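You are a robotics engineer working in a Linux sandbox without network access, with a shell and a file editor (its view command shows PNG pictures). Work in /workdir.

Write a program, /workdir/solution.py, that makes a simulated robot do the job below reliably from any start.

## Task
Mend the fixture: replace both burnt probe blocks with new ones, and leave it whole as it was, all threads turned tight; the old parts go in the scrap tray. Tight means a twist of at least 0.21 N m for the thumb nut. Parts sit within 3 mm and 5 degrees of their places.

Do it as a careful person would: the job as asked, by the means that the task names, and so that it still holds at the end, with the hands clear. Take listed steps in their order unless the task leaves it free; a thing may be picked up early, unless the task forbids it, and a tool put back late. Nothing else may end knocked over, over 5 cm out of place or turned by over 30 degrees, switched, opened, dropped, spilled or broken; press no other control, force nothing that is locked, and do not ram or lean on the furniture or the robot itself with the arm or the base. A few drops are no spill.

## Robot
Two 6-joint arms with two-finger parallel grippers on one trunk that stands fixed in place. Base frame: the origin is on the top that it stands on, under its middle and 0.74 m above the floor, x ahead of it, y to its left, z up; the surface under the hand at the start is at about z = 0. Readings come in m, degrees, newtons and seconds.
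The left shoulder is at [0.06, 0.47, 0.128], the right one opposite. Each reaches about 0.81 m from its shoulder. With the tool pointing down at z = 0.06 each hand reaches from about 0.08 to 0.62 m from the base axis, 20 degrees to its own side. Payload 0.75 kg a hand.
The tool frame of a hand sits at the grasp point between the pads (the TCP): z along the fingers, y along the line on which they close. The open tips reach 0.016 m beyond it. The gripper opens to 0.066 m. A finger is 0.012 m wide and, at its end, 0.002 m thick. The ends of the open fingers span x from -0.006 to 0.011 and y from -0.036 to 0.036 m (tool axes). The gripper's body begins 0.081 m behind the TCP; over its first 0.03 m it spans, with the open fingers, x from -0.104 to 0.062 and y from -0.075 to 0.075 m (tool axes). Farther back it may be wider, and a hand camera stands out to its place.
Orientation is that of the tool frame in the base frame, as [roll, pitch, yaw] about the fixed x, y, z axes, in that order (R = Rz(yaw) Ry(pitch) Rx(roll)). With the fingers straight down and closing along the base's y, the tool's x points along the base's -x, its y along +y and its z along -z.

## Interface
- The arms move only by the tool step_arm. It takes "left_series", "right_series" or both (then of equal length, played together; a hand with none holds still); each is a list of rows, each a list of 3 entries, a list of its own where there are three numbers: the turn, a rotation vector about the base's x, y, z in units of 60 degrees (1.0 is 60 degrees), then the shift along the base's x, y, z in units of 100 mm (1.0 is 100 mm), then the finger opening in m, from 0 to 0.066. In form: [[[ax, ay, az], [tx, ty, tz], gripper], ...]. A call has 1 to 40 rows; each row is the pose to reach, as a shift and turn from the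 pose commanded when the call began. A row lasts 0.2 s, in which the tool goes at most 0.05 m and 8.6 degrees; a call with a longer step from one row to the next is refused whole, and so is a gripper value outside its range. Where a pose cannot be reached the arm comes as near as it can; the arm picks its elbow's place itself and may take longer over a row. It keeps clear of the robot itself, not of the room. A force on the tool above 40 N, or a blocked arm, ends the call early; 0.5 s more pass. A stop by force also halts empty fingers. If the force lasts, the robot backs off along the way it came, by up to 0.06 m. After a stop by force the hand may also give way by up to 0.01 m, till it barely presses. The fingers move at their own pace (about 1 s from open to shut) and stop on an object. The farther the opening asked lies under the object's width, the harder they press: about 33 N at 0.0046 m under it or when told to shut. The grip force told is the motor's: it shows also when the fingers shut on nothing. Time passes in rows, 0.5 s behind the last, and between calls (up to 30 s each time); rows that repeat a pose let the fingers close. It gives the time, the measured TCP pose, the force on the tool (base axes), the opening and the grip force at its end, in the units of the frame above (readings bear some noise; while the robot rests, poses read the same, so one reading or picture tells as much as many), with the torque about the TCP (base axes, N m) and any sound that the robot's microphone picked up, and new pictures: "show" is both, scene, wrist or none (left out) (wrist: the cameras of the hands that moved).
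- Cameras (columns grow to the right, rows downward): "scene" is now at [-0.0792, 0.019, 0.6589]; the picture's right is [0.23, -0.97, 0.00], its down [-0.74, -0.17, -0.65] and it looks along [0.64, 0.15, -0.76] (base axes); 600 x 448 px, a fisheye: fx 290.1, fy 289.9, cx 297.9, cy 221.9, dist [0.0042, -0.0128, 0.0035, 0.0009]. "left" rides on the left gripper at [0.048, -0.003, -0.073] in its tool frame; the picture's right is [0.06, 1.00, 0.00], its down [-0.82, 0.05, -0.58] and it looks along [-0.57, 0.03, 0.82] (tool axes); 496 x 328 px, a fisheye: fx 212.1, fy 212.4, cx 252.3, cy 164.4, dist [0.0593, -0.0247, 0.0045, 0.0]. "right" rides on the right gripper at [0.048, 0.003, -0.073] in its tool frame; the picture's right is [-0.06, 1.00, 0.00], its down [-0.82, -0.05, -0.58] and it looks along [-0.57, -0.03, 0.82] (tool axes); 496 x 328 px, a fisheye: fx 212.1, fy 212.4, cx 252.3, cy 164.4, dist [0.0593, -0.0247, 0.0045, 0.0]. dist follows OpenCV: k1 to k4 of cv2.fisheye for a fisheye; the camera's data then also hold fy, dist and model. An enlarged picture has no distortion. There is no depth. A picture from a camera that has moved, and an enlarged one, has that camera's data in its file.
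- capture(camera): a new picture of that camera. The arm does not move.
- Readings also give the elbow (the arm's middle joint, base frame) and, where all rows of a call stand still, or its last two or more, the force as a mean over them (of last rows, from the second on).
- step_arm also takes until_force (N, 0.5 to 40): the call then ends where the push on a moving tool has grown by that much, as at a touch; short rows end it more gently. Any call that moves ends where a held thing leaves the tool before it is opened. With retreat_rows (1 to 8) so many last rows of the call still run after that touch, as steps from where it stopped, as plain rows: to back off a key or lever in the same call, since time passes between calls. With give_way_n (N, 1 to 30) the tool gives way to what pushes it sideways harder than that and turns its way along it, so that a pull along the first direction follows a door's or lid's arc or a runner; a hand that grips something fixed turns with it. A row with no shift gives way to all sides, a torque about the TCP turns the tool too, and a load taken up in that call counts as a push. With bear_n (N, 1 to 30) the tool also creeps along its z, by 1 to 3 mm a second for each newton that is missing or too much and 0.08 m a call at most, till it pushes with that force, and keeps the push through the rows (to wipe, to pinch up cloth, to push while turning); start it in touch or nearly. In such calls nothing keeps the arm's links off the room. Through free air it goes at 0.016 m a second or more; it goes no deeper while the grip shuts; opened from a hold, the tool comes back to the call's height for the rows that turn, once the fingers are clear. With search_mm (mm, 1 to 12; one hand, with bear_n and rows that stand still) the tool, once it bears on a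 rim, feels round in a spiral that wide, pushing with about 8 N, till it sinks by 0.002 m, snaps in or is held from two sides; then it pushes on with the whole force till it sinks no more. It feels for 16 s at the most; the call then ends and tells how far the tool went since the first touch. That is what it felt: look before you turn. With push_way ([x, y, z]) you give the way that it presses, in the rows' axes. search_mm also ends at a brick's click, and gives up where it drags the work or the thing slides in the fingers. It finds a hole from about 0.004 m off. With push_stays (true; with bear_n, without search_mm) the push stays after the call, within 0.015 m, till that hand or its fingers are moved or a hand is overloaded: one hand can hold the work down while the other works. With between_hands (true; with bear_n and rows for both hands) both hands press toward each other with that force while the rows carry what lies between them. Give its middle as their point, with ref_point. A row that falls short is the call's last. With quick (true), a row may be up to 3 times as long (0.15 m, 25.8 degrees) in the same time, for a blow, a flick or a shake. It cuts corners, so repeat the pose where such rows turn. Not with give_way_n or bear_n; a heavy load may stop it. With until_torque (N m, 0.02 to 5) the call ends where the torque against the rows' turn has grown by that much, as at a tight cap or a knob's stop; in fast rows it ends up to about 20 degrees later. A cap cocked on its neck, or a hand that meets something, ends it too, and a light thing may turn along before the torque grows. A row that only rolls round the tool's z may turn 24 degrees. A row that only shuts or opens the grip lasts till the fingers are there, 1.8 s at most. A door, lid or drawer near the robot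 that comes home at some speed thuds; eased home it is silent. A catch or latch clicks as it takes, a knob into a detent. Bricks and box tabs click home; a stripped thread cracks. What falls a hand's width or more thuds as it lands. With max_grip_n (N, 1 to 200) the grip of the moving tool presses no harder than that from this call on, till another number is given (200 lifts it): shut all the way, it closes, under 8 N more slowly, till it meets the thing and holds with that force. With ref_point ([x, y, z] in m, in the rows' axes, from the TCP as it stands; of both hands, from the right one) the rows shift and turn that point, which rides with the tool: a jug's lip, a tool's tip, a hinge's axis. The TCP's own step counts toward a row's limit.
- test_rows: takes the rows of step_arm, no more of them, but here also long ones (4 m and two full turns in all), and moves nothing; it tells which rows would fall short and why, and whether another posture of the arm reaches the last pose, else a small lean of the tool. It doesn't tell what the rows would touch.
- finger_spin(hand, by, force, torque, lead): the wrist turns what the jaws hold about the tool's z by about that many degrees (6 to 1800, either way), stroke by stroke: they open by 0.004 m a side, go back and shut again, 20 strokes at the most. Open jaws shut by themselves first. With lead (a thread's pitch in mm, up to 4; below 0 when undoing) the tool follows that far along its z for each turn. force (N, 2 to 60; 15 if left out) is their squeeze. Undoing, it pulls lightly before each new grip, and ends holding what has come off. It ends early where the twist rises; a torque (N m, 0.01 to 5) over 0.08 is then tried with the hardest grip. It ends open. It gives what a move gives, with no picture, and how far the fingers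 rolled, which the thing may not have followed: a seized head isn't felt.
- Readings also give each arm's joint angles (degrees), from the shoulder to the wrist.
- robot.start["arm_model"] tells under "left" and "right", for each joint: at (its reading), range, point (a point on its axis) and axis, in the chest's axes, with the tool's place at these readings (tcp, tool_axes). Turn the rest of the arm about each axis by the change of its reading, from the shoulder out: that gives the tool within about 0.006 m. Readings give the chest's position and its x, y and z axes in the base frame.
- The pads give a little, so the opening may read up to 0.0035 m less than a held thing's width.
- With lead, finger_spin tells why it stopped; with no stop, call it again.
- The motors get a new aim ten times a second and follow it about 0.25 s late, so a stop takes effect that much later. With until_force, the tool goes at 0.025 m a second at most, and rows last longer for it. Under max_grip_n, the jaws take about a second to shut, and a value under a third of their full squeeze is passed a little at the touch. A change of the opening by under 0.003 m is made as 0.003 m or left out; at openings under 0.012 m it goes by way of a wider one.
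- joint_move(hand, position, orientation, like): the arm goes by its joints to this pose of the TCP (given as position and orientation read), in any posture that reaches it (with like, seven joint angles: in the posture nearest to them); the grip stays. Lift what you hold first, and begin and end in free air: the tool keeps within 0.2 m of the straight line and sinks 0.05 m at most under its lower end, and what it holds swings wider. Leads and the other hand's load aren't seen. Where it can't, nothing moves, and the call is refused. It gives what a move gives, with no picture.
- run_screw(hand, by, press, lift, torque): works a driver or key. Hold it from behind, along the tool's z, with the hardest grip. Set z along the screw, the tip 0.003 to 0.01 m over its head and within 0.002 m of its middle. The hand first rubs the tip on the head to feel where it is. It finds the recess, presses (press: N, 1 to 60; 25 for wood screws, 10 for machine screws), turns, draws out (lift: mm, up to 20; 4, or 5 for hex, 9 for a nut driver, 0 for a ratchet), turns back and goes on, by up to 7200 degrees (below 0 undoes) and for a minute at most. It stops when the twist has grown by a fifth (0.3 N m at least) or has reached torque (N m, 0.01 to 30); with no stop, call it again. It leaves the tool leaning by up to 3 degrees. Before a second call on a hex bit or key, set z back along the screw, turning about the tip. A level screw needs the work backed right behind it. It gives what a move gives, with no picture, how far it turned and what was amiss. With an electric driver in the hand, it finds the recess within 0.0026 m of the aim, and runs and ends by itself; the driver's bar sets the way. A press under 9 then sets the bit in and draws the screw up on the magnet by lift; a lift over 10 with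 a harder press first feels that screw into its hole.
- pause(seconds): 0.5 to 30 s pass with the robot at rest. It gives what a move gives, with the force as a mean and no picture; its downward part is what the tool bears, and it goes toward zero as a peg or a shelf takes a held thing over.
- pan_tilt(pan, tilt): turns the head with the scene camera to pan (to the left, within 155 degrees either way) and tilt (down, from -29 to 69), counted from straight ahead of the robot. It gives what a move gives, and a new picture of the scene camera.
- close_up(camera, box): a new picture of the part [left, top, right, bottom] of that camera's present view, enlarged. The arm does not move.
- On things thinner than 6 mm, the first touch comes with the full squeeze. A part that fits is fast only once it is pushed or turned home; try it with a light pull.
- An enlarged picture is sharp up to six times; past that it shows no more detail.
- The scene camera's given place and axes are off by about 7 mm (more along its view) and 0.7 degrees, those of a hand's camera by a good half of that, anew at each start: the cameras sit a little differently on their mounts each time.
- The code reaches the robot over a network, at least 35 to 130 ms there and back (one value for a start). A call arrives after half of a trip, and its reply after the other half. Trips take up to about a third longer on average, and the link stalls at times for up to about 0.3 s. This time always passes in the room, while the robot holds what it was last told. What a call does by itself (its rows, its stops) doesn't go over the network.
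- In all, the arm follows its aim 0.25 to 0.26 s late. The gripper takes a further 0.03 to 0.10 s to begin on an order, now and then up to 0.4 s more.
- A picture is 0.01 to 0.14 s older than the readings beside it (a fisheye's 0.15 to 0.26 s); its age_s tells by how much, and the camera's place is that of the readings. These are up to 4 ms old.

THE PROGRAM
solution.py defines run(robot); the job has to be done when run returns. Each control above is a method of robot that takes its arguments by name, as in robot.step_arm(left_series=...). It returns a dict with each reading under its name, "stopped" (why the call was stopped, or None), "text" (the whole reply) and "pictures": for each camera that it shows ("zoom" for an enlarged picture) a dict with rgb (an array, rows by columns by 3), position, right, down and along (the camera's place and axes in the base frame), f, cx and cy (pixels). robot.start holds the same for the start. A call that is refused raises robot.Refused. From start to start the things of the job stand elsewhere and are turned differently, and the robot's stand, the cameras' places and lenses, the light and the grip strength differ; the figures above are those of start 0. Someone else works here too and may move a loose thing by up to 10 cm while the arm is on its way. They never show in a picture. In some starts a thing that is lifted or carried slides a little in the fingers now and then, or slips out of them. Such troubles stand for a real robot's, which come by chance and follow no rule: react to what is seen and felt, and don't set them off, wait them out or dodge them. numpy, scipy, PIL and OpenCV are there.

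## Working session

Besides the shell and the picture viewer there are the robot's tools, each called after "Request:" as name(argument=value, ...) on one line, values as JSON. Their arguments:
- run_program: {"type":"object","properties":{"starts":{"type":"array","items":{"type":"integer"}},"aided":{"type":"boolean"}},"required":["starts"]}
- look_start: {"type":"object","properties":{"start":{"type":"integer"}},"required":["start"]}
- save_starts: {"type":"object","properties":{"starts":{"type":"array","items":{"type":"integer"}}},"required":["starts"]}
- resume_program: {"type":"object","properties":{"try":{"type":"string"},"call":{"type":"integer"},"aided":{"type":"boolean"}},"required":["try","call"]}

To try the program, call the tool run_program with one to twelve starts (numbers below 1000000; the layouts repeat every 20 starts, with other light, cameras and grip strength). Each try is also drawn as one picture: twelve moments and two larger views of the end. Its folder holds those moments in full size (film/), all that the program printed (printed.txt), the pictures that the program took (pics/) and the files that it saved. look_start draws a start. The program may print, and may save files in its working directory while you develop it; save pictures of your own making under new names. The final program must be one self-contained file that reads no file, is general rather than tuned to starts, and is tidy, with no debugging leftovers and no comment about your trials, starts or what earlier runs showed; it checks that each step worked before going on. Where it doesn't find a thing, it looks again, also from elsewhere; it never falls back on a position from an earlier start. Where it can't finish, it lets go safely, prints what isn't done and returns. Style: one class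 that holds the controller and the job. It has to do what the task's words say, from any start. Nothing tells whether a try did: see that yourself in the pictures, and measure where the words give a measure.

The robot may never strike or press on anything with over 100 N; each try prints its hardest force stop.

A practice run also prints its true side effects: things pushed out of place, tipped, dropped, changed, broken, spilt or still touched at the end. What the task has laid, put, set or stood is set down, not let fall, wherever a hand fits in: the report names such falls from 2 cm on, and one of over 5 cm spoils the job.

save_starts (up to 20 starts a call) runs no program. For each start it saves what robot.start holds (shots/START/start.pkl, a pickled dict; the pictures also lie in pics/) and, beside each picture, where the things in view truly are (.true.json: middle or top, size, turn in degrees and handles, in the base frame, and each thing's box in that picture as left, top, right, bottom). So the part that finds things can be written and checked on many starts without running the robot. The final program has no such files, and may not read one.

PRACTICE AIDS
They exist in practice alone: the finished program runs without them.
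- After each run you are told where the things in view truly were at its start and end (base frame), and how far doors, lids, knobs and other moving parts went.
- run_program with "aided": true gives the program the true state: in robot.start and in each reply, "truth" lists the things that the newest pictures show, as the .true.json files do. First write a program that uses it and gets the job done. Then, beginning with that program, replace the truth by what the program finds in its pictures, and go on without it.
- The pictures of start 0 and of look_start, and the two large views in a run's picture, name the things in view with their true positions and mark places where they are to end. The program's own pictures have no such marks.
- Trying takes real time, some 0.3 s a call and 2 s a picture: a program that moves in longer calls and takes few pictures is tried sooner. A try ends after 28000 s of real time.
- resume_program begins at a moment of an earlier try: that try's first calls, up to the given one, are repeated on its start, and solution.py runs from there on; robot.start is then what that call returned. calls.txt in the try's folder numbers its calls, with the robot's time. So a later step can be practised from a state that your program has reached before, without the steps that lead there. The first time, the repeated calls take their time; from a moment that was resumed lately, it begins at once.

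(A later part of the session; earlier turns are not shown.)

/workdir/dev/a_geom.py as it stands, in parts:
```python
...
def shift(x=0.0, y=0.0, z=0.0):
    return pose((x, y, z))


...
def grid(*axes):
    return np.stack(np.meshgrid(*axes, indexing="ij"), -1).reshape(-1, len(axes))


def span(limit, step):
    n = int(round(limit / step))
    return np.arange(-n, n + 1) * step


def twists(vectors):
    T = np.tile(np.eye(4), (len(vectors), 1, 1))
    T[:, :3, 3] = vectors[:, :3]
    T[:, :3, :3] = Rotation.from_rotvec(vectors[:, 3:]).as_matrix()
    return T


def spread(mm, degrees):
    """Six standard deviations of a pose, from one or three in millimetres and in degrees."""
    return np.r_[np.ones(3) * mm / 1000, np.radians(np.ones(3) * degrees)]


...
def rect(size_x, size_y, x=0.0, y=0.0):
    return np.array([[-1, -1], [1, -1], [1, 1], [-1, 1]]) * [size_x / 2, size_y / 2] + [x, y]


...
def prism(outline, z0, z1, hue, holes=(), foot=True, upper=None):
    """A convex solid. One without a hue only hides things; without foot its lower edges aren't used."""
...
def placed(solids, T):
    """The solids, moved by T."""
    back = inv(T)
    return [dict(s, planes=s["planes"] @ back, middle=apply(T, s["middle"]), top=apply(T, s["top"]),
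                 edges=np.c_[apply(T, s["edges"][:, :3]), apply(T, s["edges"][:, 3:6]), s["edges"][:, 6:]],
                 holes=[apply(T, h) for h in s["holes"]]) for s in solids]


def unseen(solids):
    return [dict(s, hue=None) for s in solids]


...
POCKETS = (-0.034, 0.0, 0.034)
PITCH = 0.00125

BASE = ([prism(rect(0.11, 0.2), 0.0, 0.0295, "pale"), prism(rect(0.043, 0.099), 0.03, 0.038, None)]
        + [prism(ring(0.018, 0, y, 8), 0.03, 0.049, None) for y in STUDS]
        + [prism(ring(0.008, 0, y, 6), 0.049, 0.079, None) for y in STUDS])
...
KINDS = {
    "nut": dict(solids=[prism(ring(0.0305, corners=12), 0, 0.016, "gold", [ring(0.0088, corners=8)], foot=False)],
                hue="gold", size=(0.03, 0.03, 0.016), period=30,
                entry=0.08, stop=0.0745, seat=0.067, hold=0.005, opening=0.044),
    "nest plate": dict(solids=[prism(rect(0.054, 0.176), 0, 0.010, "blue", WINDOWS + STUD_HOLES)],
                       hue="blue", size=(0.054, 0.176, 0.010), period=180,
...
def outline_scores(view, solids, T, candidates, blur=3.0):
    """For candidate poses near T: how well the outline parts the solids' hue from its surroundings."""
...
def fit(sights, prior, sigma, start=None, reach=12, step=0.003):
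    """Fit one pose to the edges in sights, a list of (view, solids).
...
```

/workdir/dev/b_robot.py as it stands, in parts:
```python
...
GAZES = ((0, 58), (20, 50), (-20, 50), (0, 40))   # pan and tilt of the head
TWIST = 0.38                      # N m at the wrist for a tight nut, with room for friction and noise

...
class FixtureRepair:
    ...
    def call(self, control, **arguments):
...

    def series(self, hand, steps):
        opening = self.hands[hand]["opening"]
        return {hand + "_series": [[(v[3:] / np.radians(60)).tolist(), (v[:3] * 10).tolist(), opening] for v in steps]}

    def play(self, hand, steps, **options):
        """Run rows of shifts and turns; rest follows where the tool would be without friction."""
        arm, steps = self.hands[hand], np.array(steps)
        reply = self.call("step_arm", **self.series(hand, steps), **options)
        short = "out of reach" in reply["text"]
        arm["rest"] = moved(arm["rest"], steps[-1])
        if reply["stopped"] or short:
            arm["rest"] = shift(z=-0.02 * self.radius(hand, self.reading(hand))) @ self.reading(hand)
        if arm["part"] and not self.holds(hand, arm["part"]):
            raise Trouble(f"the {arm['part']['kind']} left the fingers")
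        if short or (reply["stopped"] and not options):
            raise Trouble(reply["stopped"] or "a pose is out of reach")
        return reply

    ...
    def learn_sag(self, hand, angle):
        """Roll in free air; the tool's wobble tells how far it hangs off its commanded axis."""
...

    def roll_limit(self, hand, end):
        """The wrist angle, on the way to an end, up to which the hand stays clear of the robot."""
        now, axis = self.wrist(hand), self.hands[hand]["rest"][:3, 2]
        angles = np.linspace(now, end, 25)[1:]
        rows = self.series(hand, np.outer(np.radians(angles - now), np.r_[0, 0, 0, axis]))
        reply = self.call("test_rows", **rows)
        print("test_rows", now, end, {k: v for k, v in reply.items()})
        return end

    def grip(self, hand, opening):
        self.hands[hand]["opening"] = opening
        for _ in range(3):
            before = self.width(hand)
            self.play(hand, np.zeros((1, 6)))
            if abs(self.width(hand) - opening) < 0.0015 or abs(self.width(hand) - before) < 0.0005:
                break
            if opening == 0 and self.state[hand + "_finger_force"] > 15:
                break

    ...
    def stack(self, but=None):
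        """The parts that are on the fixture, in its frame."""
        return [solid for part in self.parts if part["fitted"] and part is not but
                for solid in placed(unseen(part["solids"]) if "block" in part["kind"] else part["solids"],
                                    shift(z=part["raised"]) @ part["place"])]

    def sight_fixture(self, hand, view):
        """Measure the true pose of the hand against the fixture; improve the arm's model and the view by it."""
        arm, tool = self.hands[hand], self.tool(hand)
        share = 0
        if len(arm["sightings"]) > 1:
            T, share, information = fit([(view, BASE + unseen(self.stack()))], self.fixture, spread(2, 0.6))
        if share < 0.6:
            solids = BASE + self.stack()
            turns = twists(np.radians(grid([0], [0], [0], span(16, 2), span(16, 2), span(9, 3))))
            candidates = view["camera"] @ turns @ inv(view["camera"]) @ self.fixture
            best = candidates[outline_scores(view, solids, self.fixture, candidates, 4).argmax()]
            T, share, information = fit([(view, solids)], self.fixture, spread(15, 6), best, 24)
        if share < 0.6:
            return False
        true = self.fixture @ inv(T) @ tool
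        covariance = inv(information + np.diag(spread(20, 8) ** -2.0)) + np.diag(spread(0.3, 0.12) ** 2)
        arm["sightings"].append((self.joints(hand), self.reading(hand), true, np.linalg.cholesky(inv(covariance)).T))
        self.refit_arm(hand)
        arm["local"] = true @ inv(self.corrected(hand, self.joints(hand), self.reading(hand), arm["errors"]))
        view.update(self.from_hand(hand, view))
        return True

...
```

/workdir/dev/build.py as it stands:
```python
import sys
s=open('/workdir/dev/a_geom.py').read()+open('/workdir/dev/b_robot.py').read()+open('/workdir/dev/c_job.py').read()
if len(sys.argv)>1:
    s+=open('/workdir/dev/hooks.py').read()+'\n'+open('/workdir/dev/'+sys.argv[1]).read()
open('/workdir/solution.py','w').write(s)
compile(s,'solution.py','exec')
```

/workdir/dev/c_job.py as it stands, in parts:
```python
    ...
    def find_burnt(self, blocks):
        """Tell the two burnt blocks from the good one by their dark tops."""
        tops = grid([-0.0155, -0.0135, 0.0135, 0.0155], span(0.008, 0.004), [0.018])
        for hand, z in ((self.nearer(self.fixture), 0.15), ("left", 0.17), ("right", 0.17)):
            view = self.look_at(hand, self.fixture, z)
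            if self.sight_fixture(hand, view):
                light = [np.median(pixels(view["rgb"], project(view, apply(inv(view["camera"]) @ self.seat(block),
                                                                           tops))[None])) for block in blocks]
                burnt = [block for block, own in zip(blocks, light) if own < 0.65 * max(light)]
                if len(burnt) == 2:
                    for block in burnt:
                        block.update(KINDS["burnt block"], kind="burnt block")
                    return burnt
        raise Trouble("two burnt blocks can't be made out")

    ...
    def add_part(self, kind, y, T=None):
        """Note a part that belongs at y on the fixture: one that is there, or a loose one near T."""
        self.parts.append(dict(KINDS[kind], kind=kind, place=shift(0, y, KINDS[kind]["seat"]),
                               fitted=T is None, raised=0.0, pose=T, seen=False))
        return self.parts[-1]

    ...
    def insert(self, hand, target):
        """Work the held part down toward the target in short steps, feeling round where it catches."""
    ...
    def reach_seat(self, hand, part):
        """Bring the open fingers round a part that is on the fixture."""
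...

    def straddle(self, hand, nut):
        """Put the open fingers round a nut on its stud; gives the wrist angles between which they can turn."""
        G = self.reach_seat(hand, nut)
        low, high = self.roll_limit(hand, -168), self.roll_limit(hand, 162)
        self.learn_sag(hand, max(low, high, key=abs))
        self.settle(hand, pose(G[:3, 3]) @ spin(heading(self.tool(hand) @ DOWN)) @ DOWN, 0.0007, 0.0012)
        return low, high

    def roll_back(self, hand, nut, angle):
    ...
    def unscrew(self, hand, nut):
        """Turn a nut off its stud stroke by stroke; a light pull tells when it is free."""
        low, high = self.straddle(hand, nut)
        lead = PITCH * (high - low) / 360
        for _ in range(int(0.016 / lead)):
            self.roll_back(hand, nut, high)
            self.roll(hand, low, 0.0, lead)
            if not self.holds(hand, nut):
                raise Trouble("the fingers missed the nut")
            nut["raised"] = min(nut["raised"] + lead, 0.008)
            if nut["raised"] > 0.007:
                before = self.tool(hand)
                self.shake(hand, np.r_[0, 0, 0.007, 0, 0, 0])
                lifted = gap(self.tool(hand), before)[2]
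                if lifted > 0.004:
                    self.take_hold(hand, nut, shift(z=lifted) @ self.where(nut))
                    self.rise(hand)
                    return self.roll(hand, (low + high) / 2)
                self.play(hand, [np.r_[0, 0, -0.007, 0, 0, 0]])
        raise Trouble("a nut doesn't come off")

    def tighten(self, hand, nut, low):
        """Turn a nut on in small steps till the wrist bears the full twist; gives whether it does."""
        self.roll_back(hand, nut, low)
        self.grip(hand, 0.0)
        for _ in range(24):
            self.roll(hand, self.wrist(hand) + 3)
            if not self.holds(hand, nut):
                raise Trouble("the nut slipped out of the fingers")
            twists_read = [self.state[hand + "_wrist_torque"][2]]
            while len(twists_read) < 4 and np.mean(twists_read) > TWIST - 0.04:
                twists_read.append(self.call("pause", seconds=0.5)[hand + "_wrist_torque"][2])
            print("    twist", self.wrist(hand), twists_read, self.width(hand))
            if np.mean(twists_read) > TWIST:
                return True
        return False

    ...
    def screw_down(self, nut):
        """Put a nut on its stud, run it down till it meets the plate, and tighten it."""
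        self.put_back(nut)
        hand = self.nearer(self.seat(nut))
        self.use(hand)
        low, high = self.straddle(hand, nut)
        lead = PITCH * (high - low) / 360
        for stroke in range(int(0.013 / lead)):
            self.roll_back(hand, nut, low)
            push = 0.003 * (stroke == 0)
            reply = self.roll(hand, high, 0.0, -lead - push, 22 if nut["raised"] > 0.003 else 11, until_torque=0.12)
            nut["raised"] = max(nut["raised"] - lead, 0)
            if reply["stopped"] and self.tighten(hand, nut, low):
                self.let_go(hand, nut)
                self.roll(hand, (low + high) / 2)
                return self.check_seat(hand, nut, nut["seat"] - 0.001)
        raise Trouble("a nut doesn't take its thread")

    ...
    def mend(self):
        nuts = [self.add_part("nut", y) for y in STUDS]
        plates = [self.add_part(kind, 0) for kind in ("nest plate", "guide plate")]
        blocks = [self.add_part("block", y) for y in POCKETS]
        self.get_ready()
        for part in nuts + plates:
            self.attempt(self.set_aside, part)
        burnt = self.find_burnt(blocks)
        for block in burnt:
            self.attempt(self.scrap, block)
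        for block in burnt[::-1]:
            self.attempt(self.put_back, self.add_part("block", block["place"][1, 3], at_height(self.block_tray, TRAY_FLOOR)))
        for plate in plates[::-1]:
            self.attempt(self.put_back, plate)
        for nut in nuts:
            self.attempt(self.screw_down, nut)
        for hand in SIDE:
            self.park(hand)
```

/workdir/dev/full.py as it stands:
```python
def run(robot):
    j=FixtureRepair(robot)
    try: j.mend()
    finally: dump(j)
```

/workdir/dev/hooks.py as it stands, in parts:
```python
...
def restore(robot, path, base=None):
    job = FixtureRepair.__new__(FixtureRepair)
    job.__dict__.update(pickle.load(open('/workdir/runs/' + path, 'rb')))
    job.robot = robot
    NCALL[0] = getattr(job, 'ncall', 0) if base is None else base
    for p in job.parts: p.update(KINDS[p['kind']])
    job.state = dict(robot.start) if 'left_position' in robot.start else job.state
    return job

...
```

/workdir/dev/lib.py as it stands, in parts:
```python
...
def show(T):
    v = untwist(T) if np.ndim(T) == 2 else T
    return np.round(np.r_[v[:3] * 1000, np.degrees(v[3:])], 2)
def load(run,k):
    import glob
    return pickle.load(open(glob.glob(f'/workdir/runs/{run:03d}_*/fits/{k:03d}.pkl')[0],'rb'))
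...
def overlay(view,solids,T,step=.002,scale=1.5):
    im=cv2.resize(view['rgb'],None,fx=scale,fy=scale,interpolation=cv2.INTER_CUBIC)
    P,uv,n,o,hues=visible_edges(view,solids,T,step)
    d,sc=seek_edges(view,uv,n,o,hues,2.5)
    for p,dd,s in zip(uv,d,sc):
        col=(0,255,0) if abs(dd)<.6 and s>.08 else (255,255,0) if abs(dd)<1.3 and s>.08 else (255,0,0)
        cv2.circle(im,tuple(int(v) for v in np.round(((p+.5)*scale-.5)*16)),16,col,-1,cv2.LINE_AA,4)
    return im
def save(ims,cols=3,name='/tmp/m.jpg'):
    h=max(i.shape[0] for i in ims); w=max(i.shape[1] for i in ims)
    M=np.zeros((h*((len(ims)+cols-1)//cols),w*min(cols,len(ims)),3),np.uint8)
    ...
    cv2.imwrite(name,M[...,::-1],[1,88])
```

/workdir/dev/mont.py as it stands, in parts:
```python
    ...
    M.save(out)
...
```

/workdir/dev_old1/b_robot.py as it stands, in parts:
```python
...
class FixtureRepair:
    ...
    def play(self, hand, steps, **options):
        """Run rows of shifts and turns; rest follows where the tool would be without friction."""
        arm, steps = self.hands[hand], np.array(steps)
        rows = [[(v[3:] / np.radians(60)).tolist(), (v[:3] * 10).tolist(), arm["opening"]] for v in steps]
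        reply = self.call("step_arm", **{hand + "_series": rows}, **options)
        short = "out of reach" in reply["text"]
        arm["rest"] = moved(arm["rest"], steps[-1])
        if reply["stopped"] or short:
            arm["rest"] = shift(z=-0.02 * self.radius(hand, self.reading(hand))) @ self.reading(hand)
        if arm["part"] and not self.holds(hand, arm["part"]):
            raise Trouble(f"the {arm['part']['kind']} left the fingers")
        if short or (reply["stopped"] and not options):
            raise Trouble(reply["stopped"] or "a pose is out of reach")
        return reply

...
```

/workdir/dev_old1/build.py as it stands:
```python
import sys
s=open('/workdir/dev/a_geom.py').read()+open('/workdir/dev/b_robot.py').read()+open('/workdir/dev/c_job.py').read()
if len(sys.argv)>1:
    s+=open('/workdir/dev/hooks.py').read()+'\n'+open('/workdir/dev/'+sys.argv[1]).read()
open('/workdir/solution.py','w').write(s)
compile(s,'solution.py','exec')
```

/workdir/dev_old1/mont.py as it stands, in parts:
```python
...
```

Request:
run_program(starts=[9])

```text
start 9: the program ran to its end; ended at 55 s after 39 calls; force stops 0; side effects: none; picture: runs/022_start9/film.png
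truly, at the start (base frame, m): probe block middle [0.078, -0.185, 0.023], turned -91.0 degrees; probe block middle [0.125, 0.05, 0.049], turned -90.0 degrees; probe block middle [0.077, -0.245, 0.023], turned -91.0 degrees; guide plate middle [0.125, 0.05, 0.053], turned -90.0 degrees; nest plate middle [0.125, 0.05, 0.063], turned -90.0 degrees; thumb nut middle [0.125, 0.12, 0.075], turned -90.0 degrees; thumb nut middle [0.125, -0.02, 0.075], turned -90.0 degrees; burnt probe block middle [0.125, 0.084, 0.049], turned -90.0 degrees; burnt probe block middle [0.125, 0.016, 0.049], turned -90.0 degrees; scrap tray inside top [0.205, 0.32, 0.004], turned -90.0 degrees; leaflet middle [0.431, 0.138, 0.133], turned -80.0 degrees; scrap tray middle [0.205, 0.32, 0.013], turned -90.0 degrees; block tray middle [0.078, -0.215, 0.008], turned -91.0 degrees
truly, at the end (base frame, m): probe block middle [0.078, -0.185, 0.023], turned -91.0 degrees; probe block middle [0.125, 0.05, 0.049], turned -90.0 degrees; probe block middle [0.077, -0.245, 0.023], turned -91.0 degrees; guide plate middle [0.125, 0.05, 0.053], turned -90.0 degrees; nest plate middle [0.125, 0.05, 0.063], turned -90.0 degrees; thumb nut middle [0.125, 0.12, 0.075], turned -90.0 degrees; thumb nut middle [0.125, -0.02, 0.075], turned -90.0 degrees; burnt probe block middle [0.125, 0.084, 0.049], turned -90.0 degrees; burnt probe block middle [0.125, 0.016, 0.049], turned -90.0 degrees; scrap tray inside top [0.205, 0.32, 0.004], turned -90.0 degrees; block tray middle [0.078, -0.215, 0.008], turned -91.0 degrees; scrap tray middle [0.205, 0.32, 0.013], turned -90.0 degrees; leaflet middle [0.431, 0.138, 0.133], turned -80.0 degrees
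   [5] fit#1 calibrate_camera share 1.00 d [-7.86 -1.05  2.25  0.22  0.1   0.  ]
   [10] fit#2 calibrate_camera share 1.00 d [ 5.4   3.13 -1.81  0.04  0.05 -0.38]
   [13] fit#3 find_fixture share 0.87 d [  2.45  -0.47 -17.39  -0.34  -0.14  -0.15]
   [13] find_fixture [127.75  47.16   0.     0.     0.    -0.15] head [-1.66 -0.48 17.42  0.34  0.14  0.  ]
   [14] find_trays [  81.05 -218.35    0.      0.      0.     -1.17] [208. 318.   0.   0.   0.   0.]
   [16] fit#4 sight_fixture share 0.96 d [ 1.33  4.58 -1.78  0.81 -0.59 -0.23]
   [18] fit#5 sight_fixture share 0.94 d [ 1.97  2.43 -2.13 -0.08  0.21  0.73]
   [20] fit#6 sight_fixture share 0.71 d [-0.58  0.55  1.91  0.14 -0.02 -1.01]
   [20] calibrate_arm left [-1.8   0.28 -0.71  0.43 -0.19 -1.68] [-10.15  -2.7   -1.22]
   [24] fit#7 sight_fixture share 0.96 d [-16.48  11.59  -0.6    1.21   1.18   3.2 ]
   [26] fit#8 sight_fixture share 0.95 d [ 4.52 -5.39 -2.74  0.12 -0.14 -1.61]
   [28] fit#9 sight_fixture share 0.69 d [-1.92  0.52  3.17  0.04 -0.05  1.92]
   [28] calibrate_arm right [-0.55 -0.17 -0.58 -1.4   1.69  2.06] [-2.94  0.99 -0.17]
== [28] t=32.3 get_ready [] -> None
   [30] fit#10 sight_fixture share 0.98 d [ 0.84 -0.16 -1.75 -0.42  0.02 -0.35]
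   [32] t=40.5 settle right n=2 ok=True miss [ 1.03 -0.   -0.29 -0.2  -0.06 -0.24]
   [33] fit#11 sight_fixture share 0.98 d [ 0.3  -0.    2.64  0.04  0.05 -0.58]
   [37] t=54.8 settle right n=4 ok=True miss [ 0.27  0.09  1.61  0.18 -0.19 -0.09]
== [37] t=54.8 
test_rows -10.9 -168 {'stopped': None, 'text': 'every row is in reach', 'every row is in reach': '', 'pictures': {}}
test_rows -10.9 162 {'stopped': None, 'text': 'every row is in reach', 'every row is in reach': '', 'pictures': {}}
```

```bash
cd /workdir
R=runs/022_start9; python3 dev/mont.py /tmp/m.jpg 3 440 $R/fits/005_0.jpg $R/fits/006_0.jpg $R/fits/008_0.jpg $R/fits/009_0.jpg $R/fits/011_0.jpg $R/film/11_*.png
```

```text
(no output)
```

View /tmp/m.jpg

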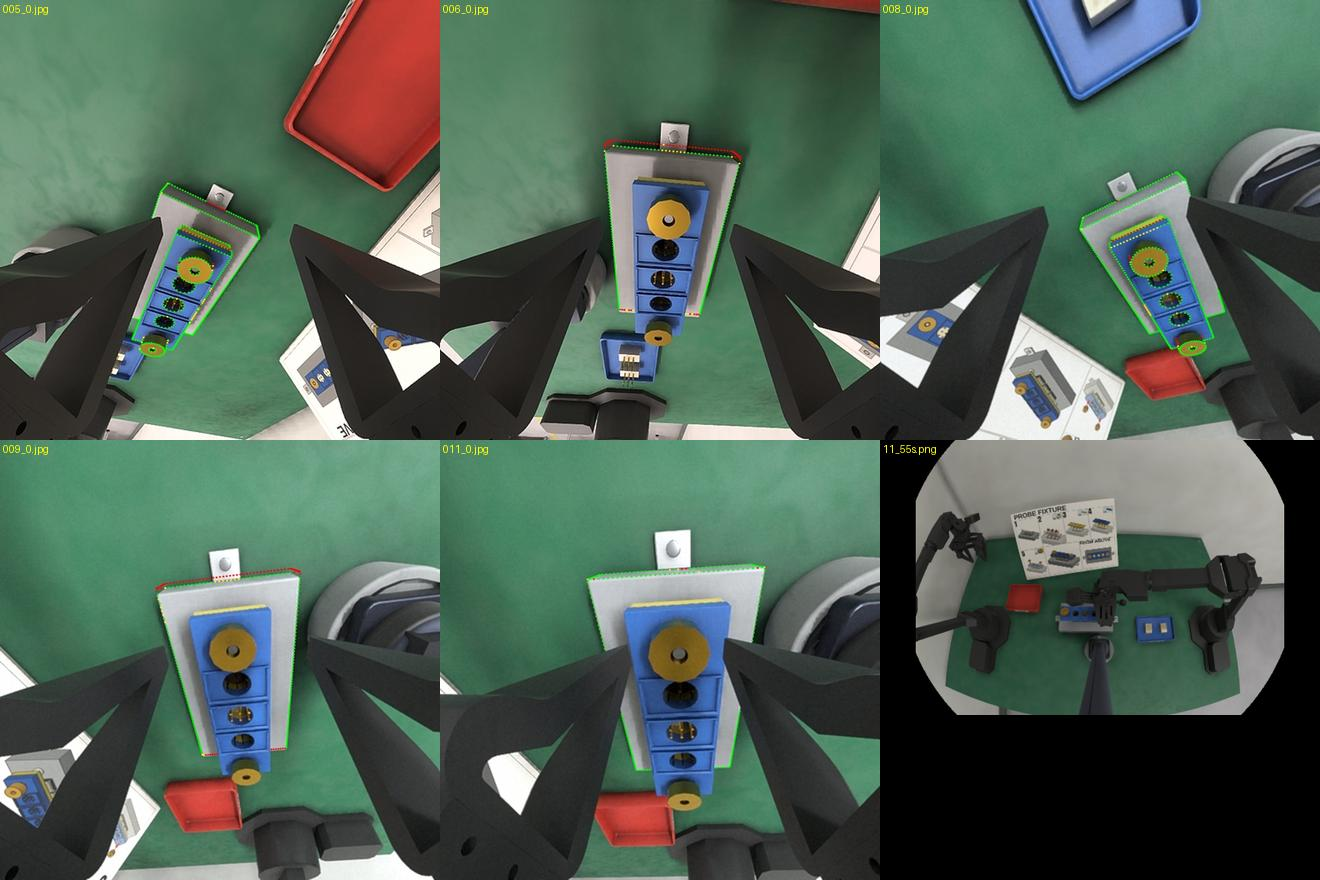

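```bash
cd /workdir && cat > dev/x12.py <<'E'
def run(robot):
    j=restore(robot,'022_start9/ck/37.pkl'); h='right'; arm=j.hands[h]
    print(j.state[h+'_position'],j.state[h+'_orientation'])
    p=np.array(j.state[h+'_position']); d=-p*[1,1,0]; d/=norm(d)
    for turn in (0,45,90,135,170,-45,-90,-135):
        rows=[np.r_[d*.004*k,0,0,-np.radians(turn)] for k in range(25)]
        r=j.call('test_rows',**j.series(h,rows))
        print(turn,r['text'][:330])
E
python3 dev/build.py x12.py
python3 - <<'E'
import sys; sys.path.insert(0,'/workdir/dev')
from lib import *
import glob,re
ims=[]
for run in (14,15,16):
    for l in open(glob.glob(f'/workdir/runs/{run:03d}_*/printed.txt')[0]):
        m=re.search(r'fit#(\d+) sight_fixture',l)
        if not m: continue
        sights,prior,sigma,start,reach,step=load(run,int(m[1])); view,solids=sights[0]
        if sum(s['hue'] is not None for s in solids)>1: continue
        T0,s0,_=fit(sights,prior,sigma,start,reach,step)
        F=[prism(rect(.043,.099),.03,.038,'dark')]
        T1,s1,_=fit([(view,solids+F)],prior,sigma,start,reach,step)
        print(run,m[1],'%.2f %.2f'%(s0,s1),show(inv(T0)@T1))
        if len(ims)<6 and int(m[1])%2: ims.append(overlay(view,solids+F,T1,scale=.9))
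save(ims)
E
```

```text
14 6 0.97 0.91 [ 0.    0.03  0.03 -0.04 -0.03  0.01]
14 7 0.95 0.90 [ 0.    0.03  0.03 -0.05 -0.    0.  ]
14 8 0.99 0.85 [-0.01  0.02  0.05 -0.03  0.06 -0.01]
14 9 0.99 0.88 [-0.01  0.07 -0.01 -0.03  0.16  0.01]
15 1 1.00 0.99 [ 0.    0.01  0.03  0.01 -0.06  0.01]
15 2 1.00 0.99 [-0.   -0.01  0.02  0.01 -0.12  0.02]
15 4 0.99 0.94 [ 0.   -0.02  0.04  0.01  0.08  0.01]
15 5 0.97 0.89 [ 0.02 -0.02  0.04 -0.01  0.07  0.01]
16 5 1.00 0.86 [-0.02  0.19 -0.01  0.    0.11 -0.  ]
16 7 1.00 0.89 [ 0.   -0.01  0.    0.    0.08  0.01]
16 12 0.99 0.97 [ 0.01  0.03  0.04 -0.06  0.01 -0.  ]
16 14 0.95 0.89 [ 0.01  0.02  0.03 -0.03 -0.01 -0.  ]
16 19 1.00 0.75 [ 0.05 -0.16  0.08  0.   -0.03 -0.01]
```

Request:
resume_program(try="022_start9", call=37)

```text
start 9: the program ran to its end; ended at 55 s after 8 calls; force stops 0; side effects: none; picture: runs/023_start9/film.png
truly, at the start (base frame, m): probe block middle [0.078, -0.185, 0.023], turned -91.0 degrees; probe block middle [0.125, 0.05, 0.049], turned -90.0 degrees; probe block middle [0.077, -0.245, 0.023], turned -91.0 degrees; guide plate middle [0.125, 0.05, 0.053], turned -90.0 degrees; nest plate middle [0.125, 0.05, 0.063], turned -90.0 degrees; thumb nut middle [0.125, 0.12, 0.075], turned -90.0 degrees; thumb nut middle [0.125, -0.02, 0.075], turned -90.0 degrees; burnt probe block middle [0.125, 0.084, 0.049], turned -90.0 degrees; burnt probe block middle [0.125, 0.016, 0.049], turned -90.0 degrees; scrap tray inside top [0.205, 0.32, 0.004], turned -90.0 degrees; leaflet middle [0.431, 0.138, 0.133], turned -80.0 degrees; scrap tray middle [0.205, 0.32, 0.013], turned -90.0 degrees; block tray middle [0.078, -0.215, 0.008], turned -91.0 degrees
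truly, at the end (base frame, m): probe block middle [0.078, -0.185, 0.023], turned -91.0 degrees; probe block middle [0.125, 0.05, 0.049], turned -90.0 degrees; probe block middle [0.077, -0.245, 0.023], turned -91.0 degrees; guide plate middle [0.125, 0.05, 0.053], turned -90.0 degrees; nest plate middle [0.125, 0.05, 0.063], turned -90.0 degrees; thumb nut middle [0.125, 0.12, 0.075], turned -90.0 degrees; thumb nut middle [0.125, -0.02, 0.075], turned -90.0 degrees; burnt probe block middle [0.125, 0.084, 0.049], turned -90.0 degrees; burnt probe block middle [0.125, 0.016, 0.049], turned -90.0 degrees; scrap tray inside top [0.205, 0.32, 0.004], turned -90.0 degrees; block tray middle [0.078, -0.215, 0.008], turned -91.0 degrees; scrap tray middle [0.205, 0.32, 0.013], turned -90.0 degrees; leaflet middle [0.431, 0.138, 0.133], turned -80.0 degrees
[0.1235, -0.0198, 0.0875] [179.2, 1.1, -88.0]
0 right hand would fall short: row 16, 17, 18, 19, 20, 21, 22, 23, 24, 25 (row 16: the arm would meet the robot's body; short by 0.006 m and 0.0 degrees; no clear posture reaches the last pose from here)
45 right hand would fall short: row 18, 19, 20, 21, 22, 23, 24, 25 (row 18: the arm would meet the robot's body; short by 0.006 m and 0.0 degrees; no clear posture reaches the last pose from here)
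90 right hand would fall short: row 19, 20, 21, 22, 23, 24, 25 (row 19: the arm would meet the robot's body; short by 0.006 m and 0.0 degrees; no clear posture reaches the last pose from here)
135 right hand would fall short: row 20, 21, 22, 23, 24, 25 (row 20: the arm would meet the robot's body; short by 0.006 m and 0.0 degrees; no clear posture reaches the last pose from here)
170 right hand would fall short: row 15, 16, 17, 18, 19, 20, 21, 22, 23, 24, 25 (row 15: the arm would meet the robot's body; short by 0.006 m and 0.0 degrees; no clear posture reaches the last pose from here)
-45 right hand would fall short: row 21, 22, 23, 24, 25 (row 21: the arm would meet the robot's body; short by 0.005 m and 0.0 degrees; no clear posture reaches the last pose from here)
-90 right hand would fall short: row 11, 12, 13, 14, 15, 16, 17, 18, 19, 20, 21, 22, 23, 24, 25 (row 11: the arm would meet the robot's body; short by 0.005 m and 0.0 degrees; no clear posture reaches the last pose from here)
-135 right hand would fall short: row 19, 20, 21, 22, 23, 24, 25 (row 19: the arm would meet the robot's body; short by 0.005 m and 0.0 degrees; no clear posture reaches the last pose from here)
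```

View /tmp/m.jpg

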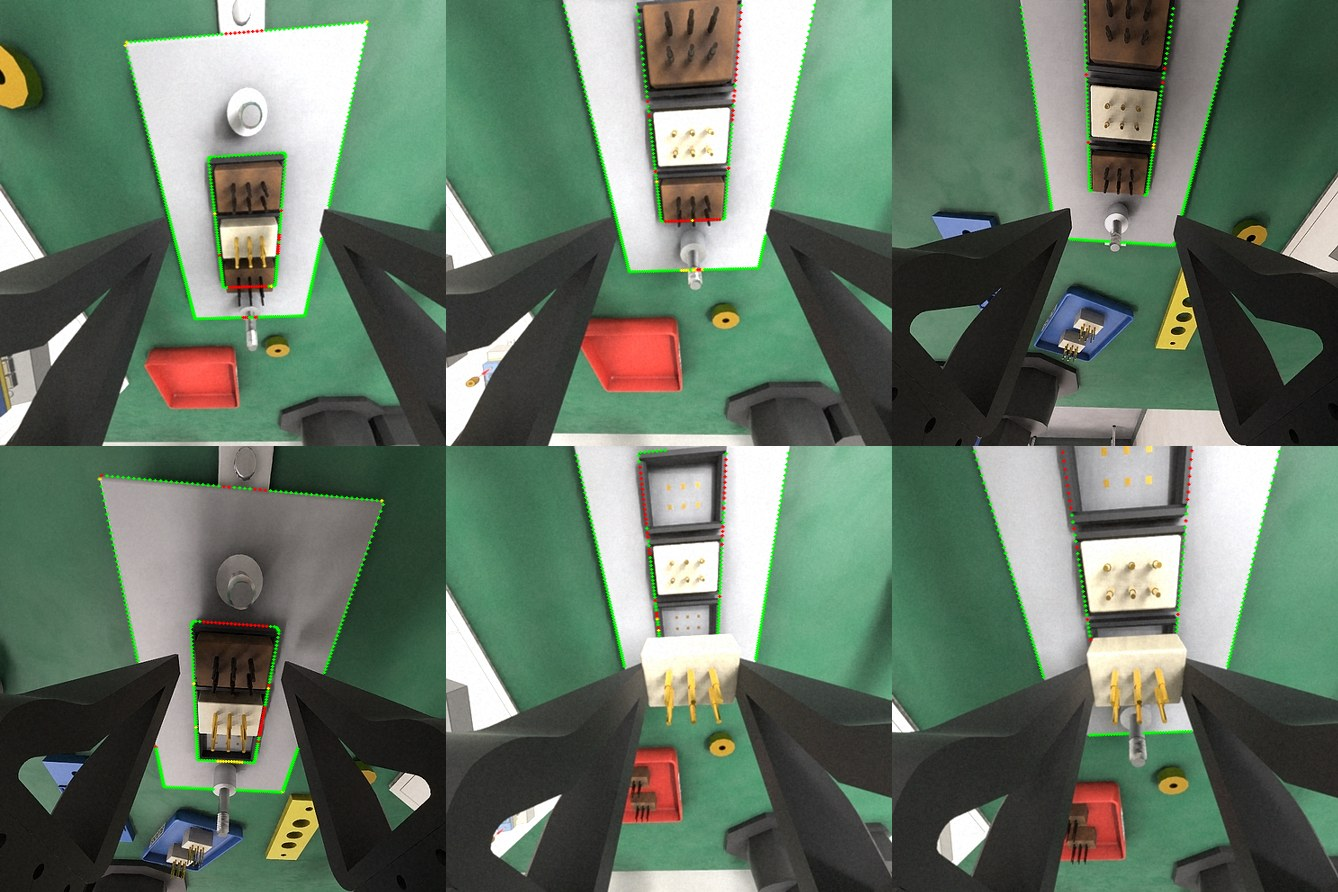

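```bash
cd /workdir
python3 - <<'E'
s=open('dev/a_geom.py').read()
s=s.replace('prism(rect(0.043, 0.099), 0.03, 0.038, None)]','prism(rect(0.043, 0.099), 0.03, 0.038, "dark")]')
open('dev/a_geom.py','w').write(s)
s=open('dev/b_robot.py').read()
a=s.index('    def roll_limit('); b=s.index('    def grip(')
s=s[:a]+s[b:]
s=s.replace('''    def series(self, hand, steps):
        opening = self.hands[hand]["opening"]
        return {hand + "_series": [[(v[3:] / np.radians(60)).tolist(), (v[:3] * 10).tolist(), opening] for v in steps]}

''','').replace('''        reply = self.call("step_arm", **self.series(hand, steps), **options)
''','''        rows = [[(v[3:] / np.radians(60)).tolist(), (v[:3] * 10).tolist(), arm["opening"]] for v in steps]
        reply = self.call("step_arm", **{hand + "_series": rows}, **options)
''')
s=s.replace('''TWIST = 0.38 ''','''LOW, HIGH = -168, 162             # the wrist's angles at the ends of a stroke
LEAD = PITCH * (HIGH - LOW) / 360
TWIST = 0.38 ''')
s=s.replace('''                for solid in placed(unseen(part["solids"]) if "block" in part["kind"] else part["solids"],
                                    shift(z=part["raised"]) @ part["place"])]''','''                for solid in placed(part["solids"], shift(z=part["raised"]) @ part["place"])]''')
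a=s.index('        share = 0\n        if len(arm["sightings"]) > 1:'); b=s.index('        true = self.fixture @ inv(T) @ tool')
s=s[:a]+'''        solids = BASE + self.stack()
        fits = [fit([(view, solids)], self.fixture, spread(2, 0.6))] if len(arm["sightings"]) > 1 else []
        if not fits or fits[0][1] < 0.75:
            turns = twists(np.radians(grid([0], [0], [0], span(16, 2), span(16, 2), span(9, 3))))
            candidates = view["camera"] @ turns @ inv(view["camera"]) @ self.fixture
            best = candidates[outline_scores(view, solids, self.fixture, candidates, 4).argmax()]
            fits.append(fit([(view, solids)], self.fixture, spread(15, 6), best, 24))
        T, share, information = max(fits, key=lambda f: f[1])
        if share < 0.6:
            return False
        T = fit([(view, BASE + unseen(self.stack()))], T, spread(1, 0.3), reach=3)[0]  # the parts have some play
'''+s[b:]
open('dev/b_robot.py','w').write(s)
s=open('dev/c_job.py').read()
s=s.replace('''        """Put the open fingers round a nut on its stud; gives the wrist angles between which they can turn."""
        G = self.reach_seat(hand, nut)
        low, high = self.roll_limit(hand, -168), self.roll_limit(hand, 162)
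        self.learn_sag(hand, max(low, high, key=abs))
''','''        """Put the open fingers round a nut on its stud, with the wrist at the start of a stroke."""
        G = self.reach_seat(hand, nut)
        self.learn_sag(hand, angle)
''').replace('def straddle(self, hand, nut):','def straddle(self, hand, nut, angle):').replace('        return low, high\n','')
s=s.replace('''        low, high = self.straddle(hand, nut)
        lead = PITCH * (high - low) / 360
        for _ in range(int(0.016 / lead)):''','''        self.straddle(hand, nut, HIGH)
        for _ in range(14):''').replace('''        low, high = self.straddle(hand, nut)
        lead = PITCH * (high - low) / 360
        for stroke in range(int(0.013 / lead)):''','''        self.straddle(hand, nut, LOW)
        for stroke in range(11):''')
s=s.replace('(low + high) / 2','0').replace('nut, high)','nut, HIGH)').replace('hand, low, 0.0, lead','hand, LOW, 0.0, LEAD').replace('+ lead,','+ LEAD,').replace('- lead,','- LEAD,')
s=s.replace('def tighten(self, hand, nut, low)','def tighten(self, hand, nut)').replace('self.tighten(hand, nut, low)','self.tighten(hand, nut)').replace('nut, low)','nut, LOW)').replace('hand, high, 0.0, -lead','hand, HIGH, 0.0, -LEAD')
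s=s.replace('''                    for block in burnt:
                        block.update(KINDS["burnt block"], kind="burnt block")
                    return burnt''','''                    for block, kind in zip(blocks, kinds):
                        block.update(KINDS[kind], kind=kind)
                    return [block for block in blocks if block["kind"] == "burnt block"]''')
s=s.replace('''                burnt = [block for block, own in zip(blocks, light) if own < 0.65 * max(light)]
                if len(burnt) == 2:''','''                kinds = ["burnt block" if own < 0.65 * max(light) else "block" for own in light]
                print("light", light)
                if kinds.count("burnt block") == 2:''')
s=s.replace('''        blocks = [self.add_part("block", y) for y in POCKETS]
''','''        blocks = [self.add_part("block", y) for y in POCKETS]
        for block in blocks:  # their colours aren't known yet
            block["solids"] = unseen(block["solids"])
''')
open('dev/c_job.py','w').write(s)
s=open('dev/hooks.py').read()
s=s.replace("    for p in job.parts: p.update(KINDS[p['kind']])\n","    for p in job.parts:\n        if p['solids'][0]['hue']: p.update(KINDS[p['kind']])\n")
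open('dev/hooks.py','w').write(s)
E
grep -n "low\b\|high\b\|lead\b" dev/c_job.py; python3 dev/build.py full.py
```

```text
319:            raise Trouble(f"the {part['kind']} stands too high")
```

Request:
run_program(starts=[9,2,15])

```text
start 9: the program ran to its end; ended at 1192 s after 518 calls; force stops 0; side effects: none; picture: runs/024_start9/film.png
truly, at the start (base frame, m): probe block middle [0.078, -0.185, 0.023], turned -91.0 degrees; probe block middle [0.125, 0.05, 0.049], turned -90.0 degrees; probe block middle [0.077, -0.245, 0.023], turned -91.0 degrees; guide plate middle [0.125, 0.05, 0.053], turned -90.0 degrees; nest plate middle [0.125, 0.05, 0.063], turned -90.0 degrees; thumb nut middle [0.125, 0.12, 0.075], turned -90.0 degrees; thumb nut middle [0.125, -0.02, 0.075], turned -90.0 degrees; burnt probe block middle [0.125, 0.084, 0.049], turned -90.0 degrees; burnt probe block middle [0.125, 0.016, 0.049], turned -90.0 degrees; scrap tray inside top [0.205, 0.32, 0.004], turned -90.0 degrees; leaflet middle [0.431, 0.138, 0.133], turned -80.0 degrees; scrap tray middle [0.205, 0.32, 0.013], turned -90.0 degrees; block tray middle [0.078, -0.215, 0.008], turned -91.0 degrees
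truly, at the end (base frame, m): probe block middle [0.125, 0.016, 0.049], turned -90.0 degrees; probe block middle [0.125, 0.05, 0.049], turned -90.0 degrees; probe block middle [0.125, 0.084, 0.049], turned -90.0 degrees; guide plate middle [0.125, 0.051, 0.053], turned -90.0 degrees; nest plate middle [0.125, 0.051, 0.063], turned -90.0 degrees; thumb nut middle [0.125, 0.12, 0.075], turned 154.0 degrees; thumb nut middle [0.125, -0.02, 0.075], turned 141.0 degrees; burnt probe block middle [0.208, 0.293, 0.023], turned -90.0 degrees; burnt probe block middle [0.209, 0.354, 0.023], turned -89.0 degrees; scrap tray inside top [0.205, 0.319, 0.004], turned -90.0 degrees; scrap tray middle [0.205, 0.319, 0.013], turned -90.0 degrees; block tray middle [0.078, -0.215, 0.008], turned -91.0 degrees; leaflet middle [0.431, 0.138, 0.133], turned -80.0 degrees
k=True miss [ 0.36  0.25 -0.33  0.06 -0.04  0.11]
   [469] insert [-0.68 -0.5  -0.12 -0.54 -0.11  0.03] lag 4.9
   [470] fit#113 sight_held share 0.98 d [ 0.01  0.08 -0.19 -0.45 -0.02 -0.76]
   [470] sight_held [  -1.42    0.05   21.38 -133.59  120.63    0.43]
== [473] t=1069.0 put_on ['left', 'nut'] -> None
   [474] fit#114 sight_fixture share 0.92 d [ 0.14  0.09  1.    0.06 -0.1  -0.02]
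   [474] fit#115 sight_fixture share 0.99 d [ 0.02 -0.05  0.01  0.07  0.    0.01]
   [474] fit#116 sight_seated share 0.92 d [-0.   -0.11  0.07 -0.03  0.03 -0.71]
   [474] sight_seated nut True raised 7.1
== [474] t=1069.0 put_back ['nut'] -> None
   [477] fit#117 sight_fixture share 0.88 d [-0.47  0.36 -2.06 -0.03 -0.03 -0.14]
   [477] fit#118 sight_fixture share 0.99 d [ 0.02 -0.07 -0.12  0.04  0.    0.01]
   [478] t=1076.0 settle left n=1 ok=True miss [-0.23 -1.1   1.35 -0.47  0.11 -0.09]
   [479] fit#119 sight_fixture share 0.88 d [ 0.19 -0.19  0.9  -0.05 -0.02  0.12]
   [479] fit#120 sight_fixture share 0.97 d [ 0.03 -0.1  -0.04  0.06  0.    0.02]
   [481] t=1084.0 settle left n=2 ok=True miss [-0.36  0.33 -0.08 -0.08  0.02 -0.  ]
   [486] t=1099.8 settle left n=4 ok=True miss [ 0.88 -1.06  0.02 -0.19 -0.01  0.02]
== [486] t=1099.8 straddle ['left', 'nut'] -> None
   [487] roll_back raised 7.1 off [ 0.57 -0.66  0.11] lean 0.1
   [489] roll_back raised 5.9 off [ 0.81 -2.35 -1.77] lean 0.5
   [491] roll_back raised 4.8 off [-0.1  -0.46 -1.63] lean 0.4
   [493] roll_back raised 3.6 off [ 0.61 -1.56 -0.77] lean 0.3
   [495] roll_back raised 2.5 off [ 0.49 -1.05 -0.05] lean 0.1
   [497] roll_back raised 1.3 off [ 1.   -2.45  0.91] lean 0.5
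   [499] roll_back raised 0.2 off [ 0.89 -1.35  0.75] lean 0.3
   [500] STOPPED step_arm stopped in row 23 (left hand): the torque grew by the amount asked; the commanded pose is now the measured one
   [500] step_arm: stopped in row 23 (left hand): the torque grew by the amount asked; the commanded pose is now the measured one
   [501] roll_back raised 0.0 off [1.38 1.85 0.19] lean 0.6
    twist -168.6 [0.33] 0.027
    twist -165.7 [0.37, 0.37, 0.34, 0.34] 0.027
    twist -162.9 [0.51, 0.45, 0.41, 0.37] 0.027
   [516] fit#121 sight_fixture share 0.90 d [ 0.04 -0.09  0.06 -0.15  0.03  0.02]
   [516] fit#122 sight_fixture share 0.98 d [ 0.01 -0.04 -0.02  0.04  0.    0.  ]
   [516] fit#123 sight_seated share 0.86 d [-0.02 -0.13 -0.07  0.24  0.01  1.03]
   [516] sight_seated nut True raised 0.0
== [516] t=1187.0 screw_down ['nut'] -> None

start 2: the program crashed; ended at 532 s after 236 calls; force stops 0; side effects: none; picture: runs/024_start2/film.png
truly, at the start (base frame, m): probe block middle [0.301, -0.314, 0.023], turned -97.0 degrees; probe block middle [0.325, -0.1, 0.049], turned -90.0 degrees; probe block middle [0.294, -0.374, 0.023], turned -97.0 degrees; guide plate middle [0.325, -0.1, 0.053], turned -90.0 degrees; nest plate middle [0.325, -0.1, 0.063], turned -90.0 degrees; thumb nut middle [0.325, -0.03, 0.075], turned -90.0 degrees; thumb nut middle [0.325, -0.17, 0.075], turned -90.0 degrees; burnt probe block middle [0.325, -0.066, 0.049], turned -90.0 degrees; burnt probe block middle [0.325, -0.134, 0.049], turned -90.0 degrees; scrap tray inside top [0.405, 0.17, 0.004], turned -90.0 degrees; block tray middle [0.298, -0.344, 0.008], turned -97.0 degrees; leaflet middle [0.592, -0.185, 0.133], turned -89.0 degrees; scrap tray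 middle [0.405, 0.17, 0.013], turned -90.0 degrees
truly, at the end (base frame, m): probe block middle [0.301, -0.314, 0.023], turned -97.0 degrees; probe block middle [0.325, -0.1, 0.049], turned -90.0 degrees; probe block middle [0.294, -0.374, 0.023], turned -97.0 degrees; guide plate middle [0.41, -0.502, 0.004], turned -91.0 degrees; nest plate middle [0.113, -0.165, 0.006], turned -91.0 degrees; thumb nut middle [0.203, -0.185, 0.008], turned -138.0 degrees; thumb nut middle [0.201, -0.101, 0.008], turned -137.0 degrees; burnt probe block middle [0.325, -0.066, 0.049], turned -90.0 degrees; burnt probe block middle [0.2, -0.01, 0.019], turned -90.0 degrees; scrap tray inside top [0.405, 0.17, 0.004], turned -90.0 degrees; block tray middle [0.298, -0.344, 0.008], turned -97.0 degrees; scrap tray middle [0.405, 0.17, 0.013], turned -90.0 degrees
ing, up to 24 N | stops so far: 4 | stopped in row 6 (left hand): the arm was blocked; the commanded pose is now the measured one
Trouble with the burnt block: stopped in row 6 (left hand): the arm was blocked; the commanded pose is now the measured one
   [219] step_arm: stops so far: 4
   [220] step_arm: stops so far: 4
== [220] t=507.3 free_hands [] -> None
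   [221] step_arm: stops so far: 4
   [222] step_arm: stops so far: 4
   [223] fit#46 sight_loose share 0.96 d [ 0.37 -0.42 -2.08  0.14 -0.11  0.15]
== [223] t=512.1 look_for ['burnt block'] -> None
   [224] step_arm: stops so far: 4
   [225] step_arm: stops so far: 4
   [227] STOPPED step_arm stopped in row 5 (left hand): the arm was blocked; the commanded pose is now the measured one
   [227] step_arm: the left upper arm leant on something, up to 14 N | stops so far: 5 | stopped in row 5 (left hand): the arm was blocked; the commanded pose is now the measured one
Trouble with the burnt block: stopped in row 5 (left hand): the arm was blocked; the commanded pose is now the measured one
   [228] step_arm: stops so far: 5
   [229] step_arm: stops so far: 5
== [229] t=520.7 free_hands [] -> None
   [230] step_arm: stops so far: 5
   [231] step_arm: stops so far: 5
   [232] fit#47 sight_loose share 0.96 d [ 0.06 -0.41 -1.95  0.14 -0.06 -0.14]
== [232] t=525.5 look_for ['burnt block'] -> None
   [233] step_arm: stops so far: 5
   [234] step_arm: stops so far: 5
   [236] STOPPED step_arm stopped in row 6 (left hand): the arm was blocked; the commanded pose is now the measured one
   [236] step_arm: the left upper arm leant on something, up to 21 N | stops so far: 6 | stopped in row 6 (left hand): the arm was blocked; the commanded pose is now the measured one
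Trouble with the burnt block: stopped in row 6 (left hand): the arm was blocked; the commanded pose is now the measured one
Traceback (most recent call last):
  File "solution.py", line 1370, in run
    try: j.mend()
         ~~~~~~^^
  File "solution.py", line 1258, in mend
    self.attempt(self.scrap, block)
    ~~~~~~~~~~~~^^^^^^^^^^^^^^^^^^^
  File "solution.py", line 1236, in attempt
    raise Trouble(f"the {part['kind']} couldn't be dealt with in {tries} tries")
<run_path>.Trouble: the burnt block couldn't be dealt with in 6 tries

start 15: the program crashed; ended at 938 s after 418 calls; force stops 0; side effects: none; picture: runs/024_start15/film.png
truly, at the start (base frame, m): probe block middle [0.221, -0.336, 0.023], turned -85.0 degrees; probe block middle [0.275, -0.05, 0.049], turned -90.0 degrees; probe block middle [0.227, -0.396, 0.023], turned -85.0 degrees; guide plate middle [0.275, -0.05, 0.053], turned -90.0 degrees; nest plate middle [0.275, -0.05, 0.063], turned -90.0 degrees; thumb nut middle [0.275, 0.02, 0.075], turned -90.0 degrees; thumb nut middle [0.275, -0.12, 0.075], turned -90.0 degrees; burnt probe block middle [0.275, -0.016, 0.049], turned -90.0 degrees; burnt probe block middle [0.275, -0.084, 0.049], turned -90.0 degrees; scrap tray inside top [0.355, 0.22, 0.004], turned -90.0 degrees; block tray middle [0.224, -0.366, 0.008], turned -85.0 degrees; scrap tray middle [0.355, 0.22, 0.013], turned -90.0 degrees
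truly, at the end (base frame, m): probe block middle [0.275, -0.016, 0.049], turned -90.0 degrees; probe block middle [0.275, -0.05, 0.049], turned -90.0 degrees; probe block middle [0.275, -0.084, 0.049], turned -90.0 degrees; guide plate middle [0.152, -0.095, 0.016], turned -81.0 degrees; nest plate middle [0.395, -0.259, 0.006], turned -90.0 degrees; thumb nut middle [0.239, 0.135, 0.008], turned -165.0 degrees; thumb nut middle [0.148, -0.132, 0.009], turned -155.0 degrees; burnt probe block middle [0.353, 0.192, 0.023], turned -89.0 degrees; burnt probe block middle [0.352, 0.252, 0.023], turned -90.0 degrees; scrap tray inside top [0.355, 0.22, 0.004], turned -90.0 degrees; block tray middle [0.224, -0.366, 0.008], turned -85.0 degrees; scrap tray middle [0.355, 0.22, 0.013], turned -90.0 degrees
.51]
   [408] fit#244 sight_loose share 0.07 d [-1.27 -1.1  -0.76  0.02  0.05 -0.07]
   [408] fit#245 sight_loose share 0.29 d [ 1.58 -1.66 -2.34 -0.36  0.18 -0.05]
   [408] fit#246 sight_loose share 0.05 d [-0.3   0.09 -0.58 -0.03  0.05  0.84]
   [413] fit#247 sight_fixture share 0.92 d [ 0.22 -0.51 -0.46 -0.02 -0.01 -0.1 ]
   [413] fit#248 sight_fixture share 0.92 d [ 0.06 -0.   -0.07  0.02  0.02  0.  ]
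   [413] fit#249 sight_seated share 0.07 d [-0.02  0.   -0.2   0.17 -0.01 -0.52]
   [413] sight_seated guide plate False raised 0.0
   [413] fit#250 sight_loose share 0.60 d [ 0.42  0.08 -1.22 -0.58  0.24 -0.68]
   [413] fit#251 sight_loose share 0.07 d [-0.62  0.93 -0.77 -0.03  0.04  1.17]
   [413] fit#252 sight_loose share 0.53 d [ 3.04  1.22 -5.99  0.33  0.08 -1.59]
   [413] fit#253 sight_loose share 0.05 d [-1.08 -0.52 -0.75  0.01  0.05 -0.65]
   [413] fit#254 sight_loose share 0.29 d [ 1.57 -1.53 -2.64 -0.48  0.16 -0.14]
   [413] fit#255 sight_loose share 0.05 d [-0.08 -0.94 -0.29 -0.02  0.03  1.65]
   [418] fit#256 sight_fixture share 0.91 d [-0.38  0.37  0.14  0.02 -0.05  0.11]
   [418] fit#257 sight_fixture share 0.90 d [ 0.05  0.   -0.05  0.02  0.03  0.02]
   [418] fit#258 sight_seated share 0.11 d [-0.07  0.   -1.01  0.12 -0.02 -0.46]
   [418] sight_seated guide plate False raised 0.0
   [418] fit#259 sight_loose share 0.60 d [ 0.46  1.11 -1.54 -0.63  0.31 -0.68]
   [418] fit#260 sight_loose share 0.07 d [-0.54  0.46 -0.71 -0.02  0.05  0.29]
   [418] fit#261 sight_loose share 0.50 d [ 1.6   0.8  -6.12  0.18  0.09 -0.62]
   [418] fit#262 sight_loose share 0.07 d [-0.37  0.2  -0.43 -0.04  0.01  1.42]
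   [418] fit#263 sight_loose share 0.29 d [ 1.6  -1.5  -2.75 -0.48  0.2  -0.29]
   [418] fit#264 sight_loose share 0.05 d [-1.02 -1.73 -0.82  0.04  0.01 -0.04]
Trouble with the guide plate: the guide plate isn't in sight
Traceback (most recent call last):
  File "solution.py", line 1370, in run
    try: j.mend()
         ~~~~~~^^
  File "solution.py", line 1262, in mend
    self.attempt(self.put_back, plate)
    ~~~~~~~~~~~~^^^^^^^^^^^^^^^^^^^^^^
  File "solution.py", line 1236, in attempt
    raise Trouble(f"the {part['kind']} couldn't be dealt with in {tries} tries")
<run_path>.Trouble: the guide plate couldn't be dealt with in 6 tries
```

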